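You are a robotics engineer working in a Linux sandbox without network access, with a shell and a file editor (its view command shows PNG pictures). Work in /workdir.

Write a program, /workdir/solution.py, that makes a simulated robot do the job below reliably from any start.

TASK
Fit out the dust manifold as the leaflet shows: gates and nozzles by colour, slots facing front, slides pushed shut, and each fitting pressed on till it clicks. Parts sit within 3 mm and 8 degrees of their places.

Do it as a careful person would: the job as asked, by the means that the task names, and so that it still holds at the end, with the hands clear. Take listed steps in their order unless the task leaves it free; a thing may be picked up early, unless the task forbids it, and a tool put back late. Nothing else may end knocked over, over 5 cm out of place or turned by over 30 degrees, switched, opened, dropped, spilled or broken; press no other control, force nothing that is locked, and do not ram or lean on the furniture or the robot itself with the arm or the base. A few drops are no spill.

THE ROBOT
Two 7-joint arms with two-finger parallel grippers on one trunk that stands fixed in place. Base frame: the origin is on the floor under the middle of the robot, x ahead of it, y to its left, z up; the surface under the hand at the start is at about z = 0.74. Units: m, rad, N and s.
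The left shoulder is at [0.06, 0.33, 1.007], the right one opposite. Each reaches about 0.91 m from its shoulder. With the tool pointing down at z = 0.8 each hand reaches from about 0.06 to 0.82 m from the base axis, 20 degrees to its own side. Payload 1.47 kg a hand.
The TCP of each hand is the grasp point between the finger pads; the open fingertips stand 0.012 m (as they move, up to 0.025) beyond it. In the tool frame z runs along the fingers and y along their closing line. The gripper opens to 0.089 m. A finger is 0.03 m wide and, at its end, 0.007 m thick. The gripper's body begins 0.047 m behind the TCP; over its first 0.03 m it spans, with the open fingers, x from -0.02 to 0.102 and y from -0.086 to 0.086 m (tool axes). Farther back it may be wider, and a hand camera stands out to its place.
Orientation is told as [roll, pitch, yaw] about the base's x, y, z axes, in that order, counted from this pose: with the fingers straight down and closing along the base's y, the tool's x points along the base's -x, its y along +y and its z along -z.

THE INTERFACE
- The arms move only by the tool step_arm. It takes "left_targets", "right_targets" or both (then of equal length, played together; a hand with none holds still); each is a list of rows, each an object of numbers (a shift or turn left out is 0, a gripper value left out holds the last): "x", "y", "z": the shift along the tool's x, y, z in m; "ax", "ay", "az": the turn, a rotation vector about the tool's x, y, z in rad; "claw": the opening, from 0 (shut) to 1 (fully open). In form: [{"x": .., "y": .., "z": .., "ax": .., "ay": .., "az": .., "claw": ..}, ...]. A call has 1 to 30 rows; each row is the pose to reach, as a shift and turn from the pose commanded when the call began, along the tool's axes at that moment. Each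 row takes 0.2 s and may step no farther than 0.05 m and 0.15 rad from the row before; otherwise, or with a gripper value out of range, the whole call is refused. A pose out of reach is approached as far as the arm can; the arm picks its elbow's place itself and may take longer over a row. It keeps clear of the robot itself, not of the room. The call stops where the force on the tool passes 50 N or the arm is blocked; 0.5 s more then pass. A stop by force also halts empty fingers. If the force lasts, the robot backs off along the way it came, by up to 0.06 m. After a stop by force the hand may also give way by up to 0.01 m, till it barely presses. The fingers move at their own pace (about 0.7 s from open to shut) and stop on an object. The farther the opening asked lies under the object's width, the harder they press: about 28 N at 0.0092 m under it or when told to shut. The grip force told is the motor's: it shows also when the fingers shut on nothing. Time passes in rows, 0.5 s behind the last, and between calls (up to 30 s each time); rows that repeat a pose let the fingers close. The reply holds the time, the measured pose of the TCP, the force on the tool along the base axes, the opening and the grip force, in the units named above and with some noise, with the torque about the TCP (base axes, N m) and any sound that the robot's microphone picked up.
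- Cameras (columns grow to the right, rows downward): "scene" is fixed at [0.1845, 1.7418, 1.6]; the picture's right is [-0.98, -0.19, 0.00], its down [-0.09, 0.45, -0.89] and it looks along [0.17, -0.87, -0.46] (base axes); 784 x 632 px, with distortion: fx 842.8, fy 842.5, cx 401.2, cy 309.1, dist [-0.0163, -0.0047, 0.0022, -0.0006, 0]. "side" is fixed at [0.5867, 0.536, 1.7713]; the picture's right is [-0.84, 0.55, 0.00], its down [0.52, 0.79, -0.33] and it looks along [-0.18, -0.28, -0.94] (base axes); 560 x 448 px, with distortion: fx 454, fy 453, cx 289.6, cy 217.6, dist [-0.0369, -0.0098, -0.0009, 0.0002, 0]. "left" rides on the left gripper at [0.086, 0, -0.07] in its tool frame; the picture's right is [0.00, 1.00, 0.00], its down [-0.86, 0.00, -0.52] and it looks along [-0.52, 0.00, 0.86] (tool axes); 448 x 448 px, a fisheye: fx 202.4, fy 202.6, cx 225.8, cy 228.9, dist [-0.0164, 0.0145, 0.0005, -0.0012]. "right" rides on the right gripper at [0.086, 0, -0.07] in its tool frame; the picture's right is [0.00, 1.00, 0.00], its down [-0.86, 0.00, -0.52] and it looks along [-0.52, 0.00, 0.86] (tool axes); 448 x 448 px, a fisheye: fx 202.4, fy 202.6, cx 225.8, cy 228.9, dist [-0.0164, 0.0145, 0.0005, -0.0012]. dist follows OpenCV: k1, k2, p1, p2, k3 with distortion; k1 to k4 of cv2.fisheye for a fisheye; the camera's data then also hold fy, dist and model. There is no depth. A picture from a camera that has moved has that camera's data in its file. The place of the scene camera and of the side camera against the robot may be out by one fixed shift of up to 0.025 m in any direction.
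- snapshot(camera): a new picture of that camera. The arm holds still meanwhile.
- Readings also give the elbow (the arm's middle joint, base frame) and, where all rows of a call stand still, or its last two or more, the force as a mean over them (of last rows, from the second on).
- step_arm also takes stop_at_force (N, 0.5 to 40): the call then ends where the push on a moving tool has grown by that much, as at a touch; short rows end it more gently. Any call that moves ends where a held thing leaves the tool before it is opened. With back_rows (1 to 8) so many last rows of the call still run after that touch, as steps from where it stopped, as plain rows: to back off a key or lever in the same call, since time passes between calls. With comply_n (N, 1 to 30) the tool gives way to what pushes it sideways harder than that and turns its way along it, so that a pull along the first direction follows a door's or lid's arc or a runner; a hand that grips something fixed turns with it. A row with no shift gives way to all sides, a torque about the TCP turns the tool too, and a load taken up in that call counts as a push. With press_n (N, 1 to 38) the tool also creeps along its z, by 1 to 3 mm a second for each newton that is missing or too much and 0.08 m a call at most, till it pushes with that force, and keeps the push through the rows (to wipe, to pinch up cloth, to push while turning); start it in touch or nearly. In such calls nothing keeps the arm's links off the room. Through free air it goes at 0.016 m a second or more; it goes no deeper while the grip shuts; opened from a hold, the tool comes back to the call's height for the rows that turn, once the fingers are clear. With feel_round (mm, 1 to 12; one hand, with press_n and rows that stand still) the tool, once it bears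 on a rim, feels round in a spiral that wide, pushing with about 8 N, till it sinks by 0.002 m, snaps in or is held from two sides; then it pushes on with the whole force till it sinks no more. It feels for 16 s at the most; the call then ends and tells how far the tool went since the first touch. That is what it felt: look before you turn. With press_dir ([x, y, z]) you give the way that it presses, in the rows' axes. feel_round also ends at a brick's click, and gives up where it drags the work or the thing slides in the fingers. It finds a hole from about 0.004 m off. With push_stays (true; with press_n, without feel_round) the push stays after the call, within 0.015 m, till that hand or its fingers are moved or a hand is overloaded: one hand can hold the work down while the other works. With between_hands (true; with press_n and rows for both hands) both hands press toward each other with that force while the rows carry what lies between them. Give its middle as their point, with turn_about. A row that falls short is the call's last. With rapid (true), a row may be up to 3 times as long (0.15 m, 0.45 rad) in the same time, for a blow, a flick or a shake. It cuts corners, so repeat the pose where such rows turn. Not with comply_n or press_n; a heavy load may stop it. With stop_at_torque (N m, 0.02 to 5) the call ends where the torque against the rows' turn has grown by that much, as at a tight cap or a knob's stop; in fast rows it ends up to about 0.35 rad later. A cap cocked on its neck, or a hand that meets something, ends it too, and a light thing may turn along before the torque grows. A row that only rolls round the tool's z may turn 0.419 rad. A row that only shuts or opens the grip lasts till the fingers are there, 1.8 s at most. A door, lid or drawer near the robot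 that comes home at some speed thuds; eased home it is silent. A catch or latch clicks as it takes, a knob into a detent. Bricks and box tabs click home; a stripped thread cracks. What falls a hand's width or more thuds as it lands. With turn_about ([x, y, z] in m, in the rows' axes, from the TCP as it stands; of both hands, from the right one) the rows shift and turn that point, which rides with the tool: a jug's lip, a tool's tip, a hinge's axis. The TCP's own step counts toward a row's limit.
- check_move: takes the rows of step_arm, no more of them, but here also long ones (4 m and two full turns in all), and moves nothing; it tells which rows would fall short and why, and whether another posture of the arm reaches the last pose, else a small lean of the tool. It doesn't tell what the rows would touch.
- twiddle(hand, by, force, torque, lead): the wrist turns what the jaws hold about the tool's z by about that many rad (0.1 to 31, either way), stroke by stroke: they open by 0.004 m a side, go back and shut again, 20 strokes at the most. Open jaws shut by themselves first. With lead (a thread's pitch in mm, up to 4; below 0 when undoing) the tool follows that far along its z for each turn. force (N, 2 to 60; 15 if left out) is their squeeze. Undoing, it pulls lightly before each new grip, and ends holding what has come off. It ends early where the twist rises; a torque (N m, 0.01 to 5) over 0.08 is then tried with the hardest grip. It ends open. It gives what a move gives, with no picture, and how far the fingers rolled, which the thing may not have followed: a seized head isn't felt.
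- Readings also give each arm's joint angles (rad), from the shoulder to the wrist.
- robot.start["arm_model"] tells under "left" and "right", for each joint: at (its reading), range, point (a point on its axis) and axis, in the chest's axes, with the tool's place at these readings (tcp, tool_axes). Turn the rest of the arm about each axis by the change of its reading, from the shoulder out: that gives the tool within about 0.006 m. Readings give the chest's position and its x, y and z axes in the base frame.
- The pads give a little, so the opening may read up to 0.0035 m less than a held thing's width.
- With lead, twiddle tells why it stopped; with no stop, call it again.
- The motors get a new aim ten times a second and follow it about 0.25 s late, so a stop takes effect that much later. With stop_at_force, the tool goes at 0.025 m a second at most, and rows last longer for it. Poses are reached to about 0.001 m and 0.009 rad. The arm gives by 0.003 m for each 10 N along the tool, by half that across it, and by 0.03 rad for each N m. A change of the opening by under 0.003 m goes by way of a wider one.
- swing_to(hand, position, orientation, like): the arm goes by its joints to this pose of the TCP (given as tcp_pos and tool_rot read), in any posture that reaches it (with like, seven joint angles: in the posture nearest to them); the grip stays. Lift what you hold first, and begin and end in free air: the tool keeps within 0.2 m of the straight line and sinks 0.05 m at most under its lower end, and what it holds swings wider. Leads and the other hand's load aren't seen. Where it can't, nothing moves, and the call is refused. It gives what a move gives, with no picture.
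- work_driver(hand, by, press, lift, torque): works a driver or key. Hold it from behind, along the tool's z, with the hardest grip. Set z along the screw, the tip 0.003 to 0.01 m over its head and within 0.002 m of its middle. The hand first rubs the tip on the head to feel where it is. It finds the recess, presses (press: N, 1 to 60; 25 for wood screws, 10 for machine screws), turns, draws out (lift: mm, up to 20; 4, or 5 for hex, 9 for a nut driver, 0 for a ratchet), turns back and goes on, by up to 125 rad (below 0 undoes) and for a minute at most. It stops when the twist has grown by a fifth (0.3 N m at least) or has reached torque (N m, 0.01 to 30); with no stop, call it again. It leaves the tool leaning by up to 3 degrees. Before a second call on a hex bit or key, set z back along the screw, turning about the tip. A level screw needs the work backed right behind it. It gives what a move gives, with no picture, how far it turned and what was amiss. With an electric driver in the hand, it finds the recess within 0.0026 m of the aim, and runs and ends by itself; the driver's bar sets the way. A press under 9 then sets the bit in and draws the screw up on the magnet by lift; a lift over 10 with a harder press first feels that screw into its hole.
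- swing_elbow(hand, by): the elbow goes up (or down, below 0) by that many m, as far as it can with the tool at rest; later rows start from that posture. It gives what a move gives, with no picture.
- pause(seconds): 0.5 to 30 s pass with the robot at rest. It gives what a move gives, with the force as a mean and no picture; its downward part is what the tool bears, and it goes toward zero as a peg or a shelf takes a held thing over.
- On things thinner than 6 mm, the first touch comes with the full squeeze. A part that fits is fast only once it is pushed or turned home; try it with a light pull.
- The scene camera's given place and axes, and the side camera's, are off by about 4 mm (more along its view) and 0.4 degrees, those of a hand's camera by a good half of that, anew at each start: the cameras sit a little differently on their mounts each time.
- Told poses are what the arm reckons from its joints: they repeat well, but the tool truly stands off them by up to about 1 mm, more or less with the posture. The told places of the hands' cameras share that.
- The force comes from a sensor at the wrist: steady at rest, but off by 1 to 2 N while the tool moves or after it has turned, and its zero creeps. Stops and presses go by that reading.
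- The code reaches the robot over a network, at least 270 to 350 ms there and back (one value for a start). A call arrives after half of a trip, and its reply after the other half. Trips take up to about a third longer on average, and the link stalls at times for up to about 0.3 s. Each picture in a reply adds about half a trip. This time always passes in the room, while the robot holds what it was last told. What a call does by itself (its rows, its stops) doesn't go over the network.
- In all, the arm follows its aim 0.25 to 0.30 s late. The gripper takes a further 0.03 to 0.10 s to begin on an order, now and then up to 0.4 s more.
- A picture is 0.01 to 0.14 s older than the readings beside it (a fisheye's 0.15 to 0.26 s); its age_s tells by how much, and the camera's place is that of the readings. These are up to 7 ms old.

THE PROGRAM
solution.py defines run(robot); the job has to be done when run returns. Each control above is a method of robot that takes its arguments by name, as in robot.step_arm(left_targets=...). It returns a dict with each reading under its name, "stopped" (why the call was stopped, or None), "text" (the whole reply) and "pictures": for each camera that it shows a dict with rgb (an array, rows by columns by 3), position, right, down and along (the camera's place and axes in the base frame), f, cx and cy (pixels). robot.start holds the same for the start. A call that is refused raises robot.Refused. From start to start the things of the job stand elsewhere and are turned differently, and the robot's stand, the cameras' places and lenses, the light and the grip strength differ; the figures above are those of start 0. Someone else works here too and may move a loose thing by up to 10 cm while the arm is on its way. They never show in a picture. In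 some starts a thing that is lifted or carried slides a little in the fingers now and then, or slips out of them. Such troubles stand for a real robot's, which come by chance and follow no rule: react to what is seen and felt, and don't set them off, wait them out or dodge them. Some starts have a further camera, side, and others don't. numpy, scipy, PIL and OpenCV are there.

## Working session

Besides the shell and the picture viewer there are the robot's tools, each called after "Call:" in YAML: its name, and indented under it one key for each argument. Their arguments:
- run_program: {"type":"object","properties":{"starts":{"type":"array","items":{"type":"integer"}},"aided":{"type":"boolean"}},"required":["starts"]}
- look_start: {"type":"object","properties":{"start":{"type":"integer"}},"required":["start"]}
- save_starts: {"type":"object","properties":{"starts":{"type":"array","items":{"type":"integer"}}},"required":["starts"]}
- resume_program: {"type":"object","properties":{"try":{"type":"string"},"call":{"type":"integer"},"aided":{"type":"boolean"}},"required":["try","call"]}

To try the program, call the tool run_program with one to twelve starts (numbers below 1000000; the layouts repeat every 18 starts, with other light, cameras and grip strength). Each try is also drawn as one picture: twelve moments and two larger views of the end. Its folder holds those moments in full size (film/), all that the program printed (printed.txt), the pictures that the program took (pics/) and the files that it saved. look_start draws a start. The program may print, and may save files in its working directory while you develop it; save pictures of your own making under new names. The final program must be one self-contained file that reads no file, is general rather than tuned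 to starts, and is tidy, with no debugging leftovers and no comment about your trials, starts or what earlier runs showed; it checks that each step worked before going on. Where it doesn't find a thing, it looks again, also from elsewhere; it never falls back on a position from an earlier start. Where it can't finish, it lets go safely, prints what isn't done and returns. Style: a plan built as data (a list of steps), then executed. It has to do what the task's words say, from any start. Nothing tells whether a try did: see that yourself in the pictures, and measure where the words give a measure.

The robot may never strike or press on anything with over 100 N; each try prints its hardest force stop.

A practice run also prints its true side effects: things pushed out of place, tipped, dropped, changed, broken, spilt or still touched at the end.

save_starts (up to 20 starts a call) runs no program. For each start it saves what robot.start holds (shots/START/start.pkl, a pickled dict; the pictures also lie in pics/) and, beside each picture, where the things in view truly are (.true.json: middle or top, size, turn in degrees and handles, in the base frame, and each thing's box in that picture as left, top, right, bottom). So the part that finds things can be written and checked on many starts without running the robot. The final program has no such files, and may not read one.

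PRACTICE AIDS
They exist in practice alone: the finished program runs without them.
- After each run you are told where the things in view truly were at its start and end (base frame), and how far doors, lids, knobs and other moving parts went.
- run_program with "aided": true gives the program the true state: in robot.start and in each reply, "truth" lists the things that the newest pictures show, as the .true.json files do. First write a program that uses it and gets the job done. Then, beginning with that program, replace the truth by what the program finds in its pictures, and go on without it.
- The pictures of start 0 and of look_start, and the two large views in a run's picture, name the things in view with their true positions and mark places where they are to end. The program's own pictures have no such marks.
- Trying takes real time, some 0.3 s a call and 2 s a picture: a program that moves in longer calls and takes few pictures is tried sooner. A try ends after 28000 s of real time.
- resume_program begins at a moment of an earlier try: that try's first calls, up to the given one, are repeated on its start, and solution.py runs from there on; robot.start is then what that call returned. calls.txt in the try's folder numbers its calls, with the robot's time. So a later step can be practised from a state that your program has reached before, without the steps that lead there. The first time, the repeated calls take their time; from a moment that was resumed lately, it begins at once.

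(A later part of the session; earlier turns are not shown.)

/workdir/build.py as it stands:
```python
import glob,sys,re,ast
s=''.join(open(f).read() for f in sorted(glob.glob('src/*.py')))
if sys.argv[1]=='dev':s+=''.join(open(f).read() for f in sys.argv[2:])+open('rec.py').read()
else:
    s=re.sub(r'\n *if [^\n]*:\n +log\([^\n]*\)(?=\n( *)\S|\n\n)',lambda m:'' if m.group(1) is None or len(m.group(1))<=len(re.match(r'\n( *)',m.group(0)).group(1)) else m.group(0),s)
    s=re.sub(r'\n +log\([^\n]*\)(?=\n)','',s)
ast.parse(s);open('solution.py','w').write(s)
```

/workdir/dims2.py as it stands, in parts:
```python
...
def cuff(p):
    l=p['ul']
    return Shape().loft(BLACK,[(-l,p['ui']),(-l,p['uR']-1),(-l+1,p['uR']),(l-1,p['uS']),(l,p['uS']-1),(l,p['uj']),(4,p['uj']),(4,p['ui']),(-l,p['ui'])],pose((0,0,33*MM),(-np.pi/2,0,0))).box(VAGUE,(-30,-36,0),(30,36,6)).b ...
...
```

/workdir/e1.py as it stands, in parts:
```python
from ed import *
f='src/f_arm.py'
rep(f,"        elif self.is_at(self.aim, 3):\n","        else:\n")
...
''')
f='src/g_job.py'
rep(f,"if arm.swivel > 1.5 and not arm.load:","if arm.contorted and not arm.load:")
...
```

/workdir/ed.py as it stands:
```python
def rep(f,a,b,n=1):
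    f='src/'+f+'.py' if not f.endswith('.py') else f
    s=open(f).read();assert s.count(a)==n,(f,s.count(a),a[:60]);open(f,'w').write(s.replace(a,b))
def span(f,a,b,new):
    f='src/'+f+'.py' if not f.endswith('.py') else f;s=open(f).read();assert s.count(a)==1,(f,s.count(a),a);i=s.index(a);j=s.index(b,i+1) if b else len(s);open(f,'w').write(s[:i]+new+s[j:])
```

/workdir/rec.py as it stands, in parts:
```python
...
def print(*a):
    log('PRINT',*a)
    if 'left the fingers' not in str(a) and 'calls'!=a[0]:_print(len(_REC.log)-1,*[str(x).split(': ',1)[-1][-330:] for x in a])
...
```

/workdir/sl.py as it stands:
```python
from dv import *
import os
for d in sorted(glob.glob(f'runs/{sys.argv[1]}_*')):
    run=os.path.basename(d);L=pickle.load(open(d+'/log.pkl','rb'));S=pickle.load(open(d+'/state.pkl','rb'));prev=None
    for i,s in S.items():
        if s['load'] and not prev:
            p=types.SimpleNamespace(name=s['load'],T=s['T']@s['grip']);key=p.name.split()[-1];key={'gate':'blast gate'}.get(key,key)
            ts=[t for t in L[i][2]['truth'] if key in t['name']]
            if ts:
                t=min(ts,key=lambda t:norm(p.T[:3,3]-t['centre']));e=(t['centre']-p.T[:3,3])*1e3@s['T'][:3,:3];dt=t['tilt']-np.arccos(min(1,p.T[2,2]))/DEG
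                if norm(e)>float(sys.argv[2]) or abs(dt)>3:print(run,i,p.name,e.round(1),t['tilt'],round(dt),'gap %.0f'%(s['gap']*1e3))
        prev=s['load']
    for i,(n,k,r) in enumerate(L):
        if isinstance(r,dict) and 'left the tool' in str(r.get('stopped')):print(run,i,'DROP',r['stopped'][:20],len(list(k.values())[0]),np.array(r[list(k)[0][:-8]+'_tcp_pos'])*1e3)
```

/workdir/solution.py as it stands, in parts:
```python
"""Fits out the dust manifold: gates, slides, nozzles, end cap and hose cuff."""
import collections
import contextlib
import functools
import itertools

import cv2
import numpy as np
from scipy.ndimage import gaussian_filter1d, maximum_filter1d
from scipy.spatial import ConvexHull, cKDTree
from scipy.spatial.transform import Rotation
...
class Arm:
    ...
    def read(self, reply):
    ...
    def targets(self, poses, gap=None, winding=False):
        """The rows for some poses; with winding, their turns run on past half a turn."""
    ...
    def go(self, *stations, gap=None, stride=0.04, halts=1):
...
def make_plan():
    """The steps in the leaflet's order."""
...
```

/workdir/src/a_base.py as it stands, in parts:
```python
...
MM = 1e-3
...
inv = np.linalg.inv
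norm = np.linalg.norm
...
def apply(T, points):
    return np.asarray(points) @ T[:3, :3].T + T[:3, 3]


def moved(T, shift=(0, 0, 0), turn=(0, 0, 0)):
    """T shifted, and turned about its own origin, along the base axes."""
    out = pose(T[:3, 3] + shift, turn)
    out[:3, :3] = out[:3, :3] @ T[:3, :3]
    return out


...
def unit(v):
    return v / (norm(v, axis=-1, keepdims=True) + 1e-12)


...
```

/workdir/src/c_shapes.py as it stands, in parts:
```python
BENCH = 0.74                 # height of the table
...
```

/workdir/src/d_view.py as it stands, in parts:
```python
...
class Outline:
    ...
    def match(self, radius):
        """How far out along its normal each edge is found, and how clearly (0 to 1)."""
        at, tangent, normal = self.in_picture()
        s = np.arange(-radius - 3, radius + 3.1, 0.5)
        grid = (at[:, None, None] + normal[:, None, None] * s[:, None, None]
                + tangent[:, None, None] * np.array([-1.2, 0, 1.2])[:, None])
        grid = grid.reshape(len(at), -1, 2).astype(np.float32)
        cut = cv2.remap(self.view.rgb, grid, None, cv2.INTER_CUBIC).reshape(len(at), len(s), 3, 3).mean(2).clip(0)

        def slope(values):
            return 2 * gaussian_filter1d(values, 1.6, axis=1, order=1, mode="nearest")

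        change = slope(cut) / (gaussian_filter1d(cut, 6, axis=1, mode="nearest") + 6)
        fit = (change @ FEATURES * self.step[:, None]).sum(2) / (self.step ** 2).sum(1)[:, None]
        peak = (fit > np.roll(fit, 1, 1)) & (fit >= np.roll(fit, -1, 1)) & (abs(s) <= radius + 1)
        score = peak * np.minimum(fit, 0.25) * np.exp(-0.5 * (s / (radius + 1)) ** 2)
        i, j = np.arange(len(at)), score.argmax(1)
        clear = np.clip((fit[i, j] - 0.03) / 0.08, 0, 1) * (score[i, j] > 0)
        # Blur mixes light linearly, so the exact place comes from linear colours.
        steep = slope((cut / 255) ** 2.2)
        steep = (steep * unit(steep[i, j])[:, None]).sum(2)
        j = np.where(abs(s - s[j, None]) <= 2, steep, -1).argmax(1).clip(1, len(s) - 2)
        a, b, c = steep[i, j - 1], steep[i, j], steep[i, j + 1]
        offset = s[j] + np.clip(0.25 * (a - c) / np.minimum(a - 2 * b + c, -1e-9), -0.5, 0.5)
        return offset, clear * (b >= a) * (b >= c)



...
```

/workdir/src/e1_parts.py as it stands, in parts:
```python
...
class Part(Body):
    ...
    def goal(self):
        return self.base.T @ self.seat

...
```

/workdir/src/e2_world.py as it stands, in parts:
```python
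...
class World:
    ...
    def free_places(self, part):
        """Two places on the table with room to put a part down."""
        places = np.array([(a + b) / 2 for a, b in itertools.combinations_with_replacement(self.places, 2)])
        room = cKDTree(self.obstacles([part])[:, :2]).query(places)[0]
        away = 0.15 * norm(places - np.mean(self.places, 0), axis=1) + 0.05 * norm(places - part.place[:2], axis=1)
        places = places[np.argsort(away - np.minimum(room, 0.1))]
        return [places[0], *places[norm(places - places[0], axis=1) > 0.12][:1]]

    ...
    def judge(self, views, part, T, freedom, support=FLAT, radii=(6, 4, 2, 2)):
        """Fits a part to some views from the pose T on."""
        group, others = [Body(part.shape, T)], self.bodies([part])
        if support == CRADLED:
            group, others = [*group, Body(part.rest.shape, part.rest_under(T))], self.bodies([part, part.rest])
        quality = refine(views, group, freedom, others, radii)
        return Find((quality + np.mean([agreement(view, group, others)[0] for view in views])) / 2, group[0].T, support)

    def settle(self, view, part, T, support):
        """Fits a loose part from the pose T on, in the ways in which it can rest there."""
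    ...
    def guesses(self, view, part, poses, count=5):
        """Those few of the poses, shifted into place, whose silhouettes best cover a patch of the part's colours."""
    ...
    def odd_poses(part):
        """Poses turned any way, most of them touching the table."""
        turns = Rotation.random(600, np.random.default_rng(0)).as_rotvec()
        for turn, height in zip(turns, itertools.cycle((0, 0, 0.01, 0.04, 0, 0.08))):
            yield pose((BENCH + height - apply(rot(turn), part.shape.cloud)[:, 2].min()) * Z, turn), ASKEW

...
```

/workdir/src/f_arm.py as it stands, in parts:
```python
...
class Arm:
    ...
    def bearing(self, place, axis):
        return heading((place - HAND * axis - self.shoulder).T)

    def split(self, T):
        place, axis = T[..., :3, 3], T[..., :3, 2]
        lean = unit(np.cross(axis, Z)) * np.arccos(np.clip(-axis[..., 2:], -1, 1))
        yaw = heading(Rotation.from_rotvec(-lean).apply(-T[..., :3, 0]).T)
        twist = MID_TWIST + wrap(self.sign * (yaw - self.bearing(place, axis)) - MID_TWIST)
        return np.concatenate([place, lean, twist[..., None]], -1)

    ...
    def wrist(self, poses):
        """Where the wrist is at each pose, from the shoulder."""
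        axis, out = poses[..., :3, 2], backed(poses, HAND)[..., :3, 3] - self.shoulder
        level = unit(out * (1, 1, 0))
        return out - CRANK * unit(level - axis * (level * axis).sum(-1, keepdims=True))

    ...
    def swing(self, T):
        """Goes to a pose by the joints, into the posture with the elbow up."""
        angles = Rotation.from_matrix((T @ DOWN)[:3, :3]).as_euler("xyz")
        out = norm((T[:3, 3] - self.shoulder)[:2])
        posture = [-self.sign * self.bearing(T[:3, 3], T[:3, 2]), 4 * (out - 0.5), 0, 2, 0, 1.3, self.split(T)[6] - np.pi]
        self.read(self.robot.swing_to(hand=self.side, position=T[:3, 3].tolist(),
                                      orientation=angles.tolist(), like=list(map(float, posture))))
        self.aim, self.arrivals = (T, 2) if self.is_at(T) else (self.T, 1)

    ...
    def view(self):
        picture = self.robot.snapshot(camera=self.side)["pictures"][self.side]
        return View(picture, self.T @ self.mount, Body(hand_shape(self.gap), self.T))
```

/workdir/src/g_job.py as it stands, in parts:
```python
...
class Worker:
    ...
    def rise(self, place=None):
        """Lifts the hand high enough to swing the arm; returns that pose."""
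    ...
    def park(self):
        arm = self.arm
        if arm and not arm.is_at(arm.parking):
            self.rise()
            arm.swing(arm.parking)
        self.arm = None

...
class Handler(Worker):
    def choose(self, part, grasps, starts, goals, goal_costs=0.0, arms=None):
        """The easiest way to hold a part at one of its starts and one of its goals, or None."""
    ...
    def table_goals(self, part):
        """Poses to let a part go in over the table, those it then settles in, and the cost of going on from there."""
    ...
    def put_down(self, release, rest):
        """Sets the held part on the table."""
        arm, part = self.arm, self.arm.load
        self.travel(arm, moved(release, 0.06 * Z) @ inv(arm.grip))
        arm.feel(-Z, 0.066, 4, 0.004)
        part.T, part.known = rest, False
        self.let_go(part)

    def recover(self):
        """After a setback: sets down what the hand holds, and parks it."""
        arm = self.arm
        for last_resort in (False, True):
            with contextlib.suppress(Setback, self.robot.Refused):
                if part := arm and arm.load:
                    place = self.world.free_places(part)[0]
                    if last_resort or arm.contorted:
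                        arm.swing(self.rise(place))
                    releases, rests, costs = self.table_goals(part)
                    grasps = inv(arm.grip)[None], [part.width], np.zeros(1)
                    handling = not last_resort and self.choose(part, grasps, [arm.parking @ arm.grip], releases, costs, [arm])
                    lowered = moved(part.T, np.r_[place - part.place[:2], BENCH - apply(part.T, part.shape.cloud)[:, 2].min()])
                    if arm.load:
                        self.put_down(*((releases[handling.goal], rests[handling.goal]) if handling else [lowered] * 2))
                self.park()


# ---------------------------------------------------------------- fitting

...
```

```bash
cd /workdir && grep -c "left the fingers" runs/01[0-4]_*/dev.txt; cat dr.py; python sl.py 014 2.2; sed -n '829p;965p;1127p;1135p;1228p;1501p;1512p;1605p;1609p;1633,1634p' solution.py
```

```text
runs/010_start10/dev.txt:0
runs/010_start11/dev.txt:0
runs/010_start13/dev.txt:0
runs/010_start15/dev.txt:1
runs/010_start16/dev.txt:1
runs/010_start17/dev.txt:0
runs/010_start18/dev.txt:0
runs/010_start19/dev.txt:2
runs/010_start20/dev.txt:2
runs/010_start21/dev.txt:0
runs/010_start3/dev.txt:1
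runs/010_start7/dev.txt:0
runs/011_start22/dev.txt:1
runs/011_start23/dev.txt:2
runs/011_start24/dev.txt:6
runs/011_start25/dev.txt:4
runs/011_start26/dev.txt:3
runs/011_start27/dev.txt:6
runs/011_start28/dev.txt:4
runs/011_start29/dev.txt:1
runs/011_start30/dev.txt:5
runs/011_start31/dev.txt:8
runs/011_start32/dev.txt:1
runs/011_start33/dev.txt:5
runs/013_start34/dev.txt:3
runs/013_start35/dev.txt:5
runs/013_start36/dev.txt:7
runs/013_start37/dev.txt:3
runs/013_start38/dev.txt:4
runs/013_start39/dev.txt:4
runs/013_start40/dev.txt:1
runs/013_start41/dev.txt:3
runs/013_start42/dev.txt:14
runs/013_start43/dev.txt:15
runs/013_start44/dev.txt:12
runs/013_start45/dev.txt:2
runs/014_start46/dev.txt:0
runs/014_start47/dev.txt:0
runs/014_start48/dev.txt:0
runs/014_start49/dev.txt:0
runs/014_start50/dev.txt:0
runs/014_start51/dev.txt:0
runs/014_start52/dev.txt:0
runs/014_start53/dev.txt:0
runs/014_start54/dev.txt:0
runs/014_start55/dev.txt:0
runs/014_start56/dev.txt:0
runs/014_start57/dev.txt:0
from dv import *
import os
for d in sorted(sum((glob.glob(f'runs/{p}_*') for p in sys.argv[1].split(',')),[])):
    run=os.path.basename(d);L=pickle.load(open(d+'/log.pkl','rb'));T=open(d+'/dev.txt').read().splitlines()
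    for a,l in enumerate(T):
        if 'skip' not in l and 'left the fingers' in l:
            i=int(l.split()[0]);n,k,r=L[i];key=l.split(' left the')[0].split()[-1].replace('gate','blast');side=k.get('hand') or list(k)[0][:-8]
            before=[t for j in range(i) if isinstance(L[j][2],dict) for t in L[j][2].get('truth') or [] if key in t['name']]
            new=[(j,t) for j in range(i,min(i+9,len(L))) if isinstance(L[j][2],dict) for t in L[j][2].get('truth') or [] if key in t['name'] and not any(norm(np.subtract(t['centre'],b['centre']))<.0005 and b['yaw']==t['yaw'] for b in before)]
            P=tool_pose(r,side);f=lambda v:','.join('%.0f'%(x*1e3) for x in v)
            print(run[9:],i,'T' if 'TEST' in T[a-1] else 'REAL',key,f(P[:3,3]),'->',*[f"{f(t['centre'])}/{t['tilt']}" for j,t in new[-1:]],r.get('heard') or '')
014_start46 276 hose cuff [-1.1  0.2 12.7] 69 -21 gap 54
014_start55 111 red gate's slide [0.4 0.8 7. ] 15 15 gap 44
014_start57 48 red gate [-0.6 -0.   4.2] 0 0 gap 58
        near = {other: norm(other.place - part.place) for other in self.parts.values() if other.known and not other.fitted}
            finds += [self.settle(view, part, *guess) for guess in self.guesses(view, part, list(self.odd_poses(part)), 12)]
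        return np.arccos(wrist[..., 2] / -span) - dip - np.arctan2((axis * unit(wrist * (1, 1, 0))).sum(-1), -axis[..., 2])
        cost = 2 * lean ** 2 + (np.maximum(excess, 0) ** 2).sum(0) + 0.05 * abs(values[..., 6] - self.split(self.aim)[6])
        posture = [-self.sign * self.bearing(T[:3, 3], T[:3, 2]), 4 * (out - 0.5), 0, 2, 0, 1.3, self.split(T)[6] - np.pi]
            tilt = np.arccos(np.clip(rests[-1][2, :3] @ part.goal[2, :3], -1, 1)) if not part.rest else 1 - rests[-1][2, 2]
        ways = [(T, rest, cost + 3 * (k > 0)) for poses, rest, cost in zip(releases, rests, costs) for k, T in enumerate(poses)]
        slips = np.array([np.r_[-4 * MM * Z, 0 * Z], 0.15 * np.r_[np.cross(axis, taken[:3, 3] - apply(arm.T, 0.015 * Z)), axis]])
        better, slid, _ = max((judge([view], part, start, freedom, radii=(6, 3, 2)) for start in starts), key=lambda fit: fit[0])
                    handling = not last_resort and self.choose(part, grasps, [arm.parking @ arm.grip], releases, costs, [arm])
                    lowered = moved(part.T, np.r_[place - part.place[:2], BENCH - apply(part.T, part.shape.cloud)[:, 2].min()])
```

```bash
cd /workdir && python dr.py 010; python dr.py 011,013 | grep REAL; python sl.py 010 2.2; ls runs | cut -d_ -f1 | uniq -c
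```

```text
15 134 REAL slide 521,240,899 -> 479,197,751/0 
16 224 REAL nozzle 595,-180,942 -> -210,-735,23/99 thud, thud
19 200 REAL slide 414,54,894 -> 371,112,751/0 
19 323 REAL cuff 539,-71,864 -> 546,-49,774/107 
20 111 REAL slide 552,62,799 -> 531,60,751/0 
20 184 REAL slide 541,177,796 -> 564,188,751/0 
3 171 REAL slide 568,44,868 -> 551,57,751/0 thud
23 120 REAL slide 494,84,894 -> 529,39,751/0 thud
23 250 REAL slide 463,254,819 -> 492,304,751/0 
30 260 REAL nozzle 671,-81,927 -> 751,-165,767/180 
33 198 REAL slide 509,234,899 -> 517,288,742/160 
33 284 REAL slide 514,239,900 -> 526,236,751/0 
35 334 REAL slide 417,279,797 -> 452,285,751/0 
36 213 REAL blast 497,330,858 -> 492,462,765/180 
36 336 REAL slide 466,335,903 -> 495,313,751/0 
36 380 REAL slide 336,225,797 -> 370,238,751/0 
38 241 REAL slide 585,94,839 -> 559,67,751/0 
42 128 REAL blast 692,-56,878 -> 570,10,765/180 
010_start11 63 yellow gate [-0.5  0.2  2.8] 0 0 gap 58
010_start11 129 yellow gate's slide [-0.7 -0.2  1.7] 4 4 gap 44
010_start15 134 DROP stopped in row 10 (l 10 [520.9 239.7 898.9]
010_start16 75 yellow gate [-1.7 -1.   6.6] 3 3 gap 56
010_start16 224 DROP stopped in row 14 (r 23 [ 595.1 -179.5  941.9]
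010_start19 130 red gate's slide [-0.6  0.7  8.6] 18 18 gap 44
010_start19 200 DROP stopped in row 11 (r 11 [413.9  53.6 893.5]
010_start19 323 DROP stopped in row 11 (l 11 [539.3 -71.2 864. ]
010_start20 77 yellow gate [-0.5  0.5  3.1] 0 0 gap 58
010_start20 224 red nozzle [1.5 0.4 2.8] 2 2 gap 47
010_start20 312 hose cuff [ 3.6 -0.3 -4.3] 92 2 gap 53
010_start20 111 DROP stopped in row 5 (le 5 [552.3  61.5 799.2]
010_start20 184 DROP stopped in row 5 (le 5 [540.9 176.7 796.3]
010_start21 165 blue gate's slide [-2.2  0.1  0.2] 0 0 gap 44
010_start3 94 blue gate [-7.3 -0.6 16.3] 15 15 gap 56
010_start3 171 DROP stopped in row 19 (r 30 [568.3  43.9 867.6]
010_start7 112 red gate's slide [ 1.1  0.4 10.6] 24 24 gap 44
     12 008
      3 009
     12 010
     12 011
      1 012
     12 013
     12 014
```

```bash
cd /workdir && cp -r src /tmp/src_014 && python - <<'E'
from ed import *
rep('src/e2_world.py','''        near = {other: norm(other.place - part.place) for other in self.parts.values() if other.known and not other.fitted}
''','''        near = {other: norm(other.place - part.place)
                for other in self.parts.values() if other.known and not other.fitted}
''')
rep('src/e2_world.py','''            finds += [self.settle(view, part, *guess) for guess in self.guesses(view, part, list(self.odd_poses(part)), 12)]
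''','''            guesses = self.guesses(view, part, list(self.odd_poses(part)), 12)
            finds += [self.settle(view, part, *guess) for guess in guesses]
''')
rep('src/f_arm.py','''        return np.arccos(wrist[..., 2] / -span) - dip - np.arctan2((axis * unit(wrist * (1, 1, 0))).sum(-1), -axis[..., 2])
''','''        outward = np.arctan2((axis * unit(wrist * (1, 1, 0))).sum(-1), -axis[..., 2])
        return np.arccos(wrist[..., 2] / -span) - dip - outward
''')
rep('src/f_arm.py','''        cost = 2 * lean ** 2 + (np.maximum(excess, 0) ** 2).sum(0) + 0.05 * abs(values[..., 6] - self.split(self.aim)[6])
''','''        winding = abs(values[..., 6] - self.split(self.aim)[6])
        cost = 2 * lean ** 2 + (np.maximum(excess, 0) ** 2).sum(0) + 0.05 * winding
''')
rep('src/f_arm.py','''        out = norm((T[:3, 3] - self.shoulder)[:2])
        posture = [-self.sign * self.bearing(T[:3, 3], T[:3, 2]), 4 * (out - 0.5), 0, 2, 0, 1.3, self.split(T)[6] - np.pi]
''','''        out, bearing = norm((T[:3, 3] - self.shoulder)[:2]), self.bearing(T[:3, 3], T[:3, 2])
        posture = [-self.sign * bearing, 4 * (out - 0.5), 0, 2, 0, 1.3, self.split(T)[6] - np.pi]
''')
rep('src/g_job.py','''            tilt = np.arccos(np.clip(rests[-1][2, :3] @ part.goal[2, :3], -1, 1)) if not part.rest else 1 - rests[-1][2, 2]
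''','''            up = rests[-1][2, :3]
            tilt = 1 - up[2] if part.rest else np.arccos(np.clip(up @ part.goal[2, :3], -1, 1))
''')
rep('src/g_job.py','''        ways = [(T, rest, cost + 3 * (k > 0)) for poses, rest, cost in zip(releases, rests, costs) for k, T in enumerate(poses)]
''','''        ways = [(T, rest, cost + 3 * (k > 0))
                for poses, rest, cost in zip(releases, rests, costs) for k, T in enumerate(poses)]
''')
rep('src/g_job.py','''        slips = np.array([np.r_[-4 * MM * Z, 0 * Z], 0.15 * np.r_[np.cross(axis, taken[:3, 3] - apply(arm.T, 0.015 * Z)), axis]])
''','''        lever = taken[:3, 3] - apply(arm.T, 0.015 * Z)
        slips = np.array([np.r_[-4 * MM * Z, 0 * Z], 0.15 * np.r_[np.cross(axis, lever), axis]])
''')
rep('src/g_job.py','''        better, slid, _ = max((judge([view], part, start, freedom, radii=(6, 3, 2)) for start in starts), key=lambda fit: fit[0])
''','''        fits = [judge([view], part, start, freedom, radii=(6, 3, 2)) for start in starts]
        better, slid, _ = max(fits, key=lambda fit: fit.score)
''')
span('src/g_job.py','    def recover(self):','# ---------------------------------------------------------------- fitting','''    def unload(self, as_it_is):
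        """Sets the held part on a free place, in a useful lie if the hand can."""
        arm, part = self.arm, self.arm.load
        place = self.world.free_places(part)[0]
        if as_it_is or arm.contorted:
            arm.swing(self.rise(place))
        releases, rests, costs = self.table_goals(part)
        grasps = inv(arm.grip)[None], [part.width], np.zeros(1)
        handling = not as_it_is and self.choose(part, grasps, [arm.parking @ arm.grip], releases, costs, [arm])
        foot = apply(part.T, part.shape.cloud)[:, 2].min()
        lowered = moved(part.T, np.r_[place - part.place[:2], BENCH - foot])
        if arm.load:
            self.put_down(*((releases[handling.goal], rests[handling.goal]) if handling else [lowered] * 2))

    def recover(self):
        """After a setback: sets down what the hand holds, and parks it."""
        for last_resort in (False, True):
            with contextlib.suppress(Setback, self.robot.Refused):
                if self.arm and self.arm.load:
                    self.unload(as_it_is=last_resort)
                self.park()


''')
rep('src/d_view.py','''        grid = (at[:, None, None] + normal[:, None, None] * s[:, None, None]
                + tangent[:, None, None] * np.array([-1.2, 0, 1.2])[:, None])
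        grid = grid.reshape(len(at), -1, 2).astype(np.float32)
        cut = cv2.remap(self.view.rgb, grid, None, cv2.INTER_CUBIC).reshape(len(at), len(s), 3, 3).mean(2).clip(0)
''','''        probes = (at[:, None, None] + normal[:, None, None] * s[:, None, None]
                  + tangent[:, None, None] * np.array([-1.2, 0, 1.2])[:, None])
        probes = probes.reshape(len(at), -1, 2).astype(np.float32)
        cut = cv2.remap(self.view.rgb, probes, None, cv2.INTER_CUBIC).reshape(len(at), len(s), 3, 3).mean(2).clip(0)
''')
E
cat ed.py; grep -n "def recover" -B3 -A16 src/g_job.py
```

```text
def rep(f,a,b,n=1):
    f='src/'+f+'.py' if not f.endswith('.py') else f
    s=open(f).read();assert s.count(a)==n,(f,s.count(a),a[:60]);open(f,'w').write(s.replace(a,b))
def span(f,a,b,new):
    f='src/'+f+'.py' if not f.endswith('.py') else f;s=open(f).read();assert s.count(a)==1,(f,s.count(a),a);i=s.index(a);j=s.index(b,i+1) if b else len(s);open(f,'w').write(s[:i]+new+s[j:])
393-        if arm.load:
394-            self.put_down(*((releases[handling.goal], rests[handling.goal]) if handling else [lowered] * 2))
395-
396:    def recover(self):
397-        """After a setback: sets down what the hand holds, and parks it."""
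398-        for last_resort in (False, True):
399-            with contextlib.suppress(Setback, self.robot.Refused):
400-                if self.arm and self.arm.load:
401-                    self.unload(as_it_is=last_resort)
402-                self.park()
403-
404-
405-# ---------------------------------------------------------------- fitting
406-
407-CATCH = 7.5 * MM             # a fitting meets its catch within this of its seat
408-GIVE = 0.9 * MM              # how far the arm gives for each newton
409-TOLERANCE = 3 * MM
410-
411-
412-class Fitter(Handler):
```

```bash
cd /workdir && python - <<'E'
from ed import *
rep('a_base','''"""Fits out the dust manifold: gates, slides, nozzles, end cap and hose cuff."""
''','''"""Fits out the dust manifold: gates, slides, nozzles, end cap and hose cuff.

Things are found by fitting models of their shapes to the hand cameras'
pictures. Each part is looked at before it is taken, measured in the fingers
together with its seat, put on by feel, and measured again once it is let go.
"""
''')
rep('build.py','''ast.parse(s)''','''s=re.sub(r'\\n{4,}','\\n\\n\\n',s);s=re.sub(r'\\n+(# -{60})',r'\\n\\n\\n\\1',s)
ast.parse(s)''')
E
python build.py final && awk 'length>120{print FILENAME": "FNR": "length}' solution.py; python - <<'E'
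import ast,collections,re
s=open('/workdir/solution.py').read();t=ast.parse(s)
words=collections.Counter(re.findall(r'[A-Za-z_]\w*',s))
for n in ast.walk(t):
    if isinstance(n,(ast.FunctionDef,ast.ClassDef)) and words[n.name]<2:print('unused def',n.name)
    if isinstance(n,ast.Attribute) and isinstance(n.ctx,ast.Store):
        if not any(isinstance(m,ast.Attribute) and m.attr==n.attr and isinstance(m.ctx,ast.Load) for m in ast.walk(t)):print('attr',n.attr,n.lineno)
    if isinstance(n,ast.FunctionDef):
        st={m.id for m in ast.walk(n) if isinstance(m,ast.Name) and isinstance(m.ctx,ast.Store)}|{a.arg for a in n.args.args}
        ld={m.id for m in ast.walk(n) if isinstance(m,ast.Name) and isinstance(m.ctx,ast.Load)}
        if st-ld-{'_','self'}:print(n.name,n.lineno,st-ld-{'_','self'})
for n in t.body:
    if isinstance(n,ast.Assign):
        for m in ast.walk(n.targets[0]):
            if isinstance(m,ast.Name) and words[m.id]<2:print('global',m.id)
    if isinstance(n,(ast.Import,ast.ImportFrom)):
        for a in n.names:
            if words[a.asname or a.name]<2:print('import',a.name)
E
grep -n "#" solution.py | cut -c1-170; grep -n " $" solution.py | head
```

```text
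tips 608 {'lie'}
blind 624 {'G'}
clarity 628 {'eye'}
mark 632 {'eye', 'brightness'}
tips 723 {'lie'}
import ConvexHull
25:# ---------------------------------------------------------------- poses
84:# ---------------------------------------------------------------- shapes
87:SHADED = 16                  # added to a material for the inside of a bore
97:        self.edges = np.zeros((0, 4), int)   # two vertices, two faces
153:BENCH = 0.74                 # height of the table
154:PITCH = 95.3                 # between the ports, mm
155:PIPE = 42                    # height of the pipe's axis, mm
197:# The parts have their origin in the middle. All but the slide go on along their -z.
259:# ---------------------------------------------------------------- pictures
261:# Typical colours of the materials, as log ratios to the table's.
267:# Two axes of hue and a subdued one of brightness, so that shadows count for little.
269:# How well a pixel's label (column) bears out a material (row).
275:FIELD = 1.04                 # usable angle off a hand camera's axis
449:        # Blur mixes light linearly, so the exact place comes from linear colours.
478:        # Errors along an outline go together: a long one counts for little more than a short one.
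524:# ---------------------------------------------------------------- parts
526:FLAT, CRADLED, ASKEW = range(3)      # a part lies on the table, on its rest, or leans on something
555:    lies = [0 * Y]               # turns (degrees) in which it can lie, the usual one first
556:    spins = np.array([rot(k * 15 * DEG * Z) for k in range(24)])     # turns that make no difference
557:    twins = [np.eye(4)]          # turns that keep its outline but not its use
558:    flips = [np.eye(4)]          # turns that keep its whole look but not its use
559:    leeway = 2.5 * MM            # how far the fingers' gap may be off its width
560:    holds = []                   # closing axis, width (mm), point between the pads (mm), and a cost
561:    way = -Z                     # along which it goes on
562:    depth = 18 * MM              # how far it goes on
563:    sway = 25 * DEG              # how far it may turn in the fingers and still be fitted
564:    short = 0                    # how far before its seat the fingers let go
565:    standoff = (-0.07, 0, 0.033)     # from its seat to where the camera sees both it and the seat
566:    rest = None                  # the cradle that it may lie on
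575:        self.views = []          # in which it has been seen since it was last touched
576:        self.misses = 0          # how often it has been looked for in vain since then
577:        self.echoes = 0          # how often it has turned up again in the same pose
578:        self.range = np.inf      # from how near it was last measured
580:        self.width = 0           # between the fingers
785:# ---------------------------------------------------------------- the bench as it is known
787:CRADLE = 6 * MM              # how much higher an end piece lies on its rest
817:        self.surveyed = None         # the manifold's pose by all survey pictures
818:        self.places = []             # where parts have been seen to lie
819:        self.looks = []              # where the middles of past pictures met the table
848:    # ---- fixed things
880:    # ---- loose parts
956:        part.known |= closely and part.echoes > 1      # a glossy face may mirror the table from here
1052:# ---------------------------------------------------------------- arms
1056:CRANK, HAND = 0.076, 0.247   # from the wrist across to the tool's axis, and along that to the TCP
1057:MID_TWIST = 2.9              # twists count from half a turn below this to half a turn above
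1069:        self.load = None             # the part held
1070:        self.grip = self.first_grip = np.eye(4)      # its pose in the tool's frame, now and as it was taken
1082:        self.swivel = abs(joints[2])     # 0 with the elbow at its highest
1090:    # A tool pose is handled as place, lean and twist. The twist counts from the
1091:    # direction of the arm, so ways between poses never cross the wrist's stop.
1186:        # Rows count from the commanded pose, which is not told. The arm comes to rest
1187:        # around it, so it is estimated as a running mean over the arrivals in free air.
1260:# ---------------------------------------------------------------- moving and looking
1262:HOVER = 0.075                # how far back from a grasp the hand looks at it
1263:SLACK = 0.012                # how much wider than a part the fingers open round it
1264:BERTH = np.array([[-0.016], [0.016]])    # what is added to the hand's boxes on its way
1439:# ---------------------------------------------------------------- handling
1598:        # The pads centre the part and square it; it keeps its place and its turn between them.
1657:# ---------------------------------------------------------------- fitting
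1659:CATCH = 7.5 * MM             # a fitting meets its catch within this of its seat
1660:GIVE = 0.9 * MM              # how far the arm gives for each newton
1712:            return True          # no click was heard, but it withstands a light pull
1819:# ---------------------------------------------------------------- the plan
```

```bash
cd /workdir && python - <<'E'
from ed import *
rep('a_base','from scipy.spatial import ConvexHull, cKDTree','from scipy.spatial import cKDTree')
E
python build.py final && python -c "
import solution as s;print([x.text for x in s.make_plan()])"
```

```text
['find the manifold and the parts', 'press on the red gate, slot to the front', 'press on the yellow gate, slot to the front', 'press on the blue gate, slot to the front', 'shut the red gate with a slide', 'shut the yellow gate with a slide', 'shut the blue gate with a slide', 'press on the red nozzle', 'press on the yellow nozzle', 'press on the blue nozzle', 'press on the end cap', 'press on the hose cuff', 'look the work over', 'take the hands clear']
```

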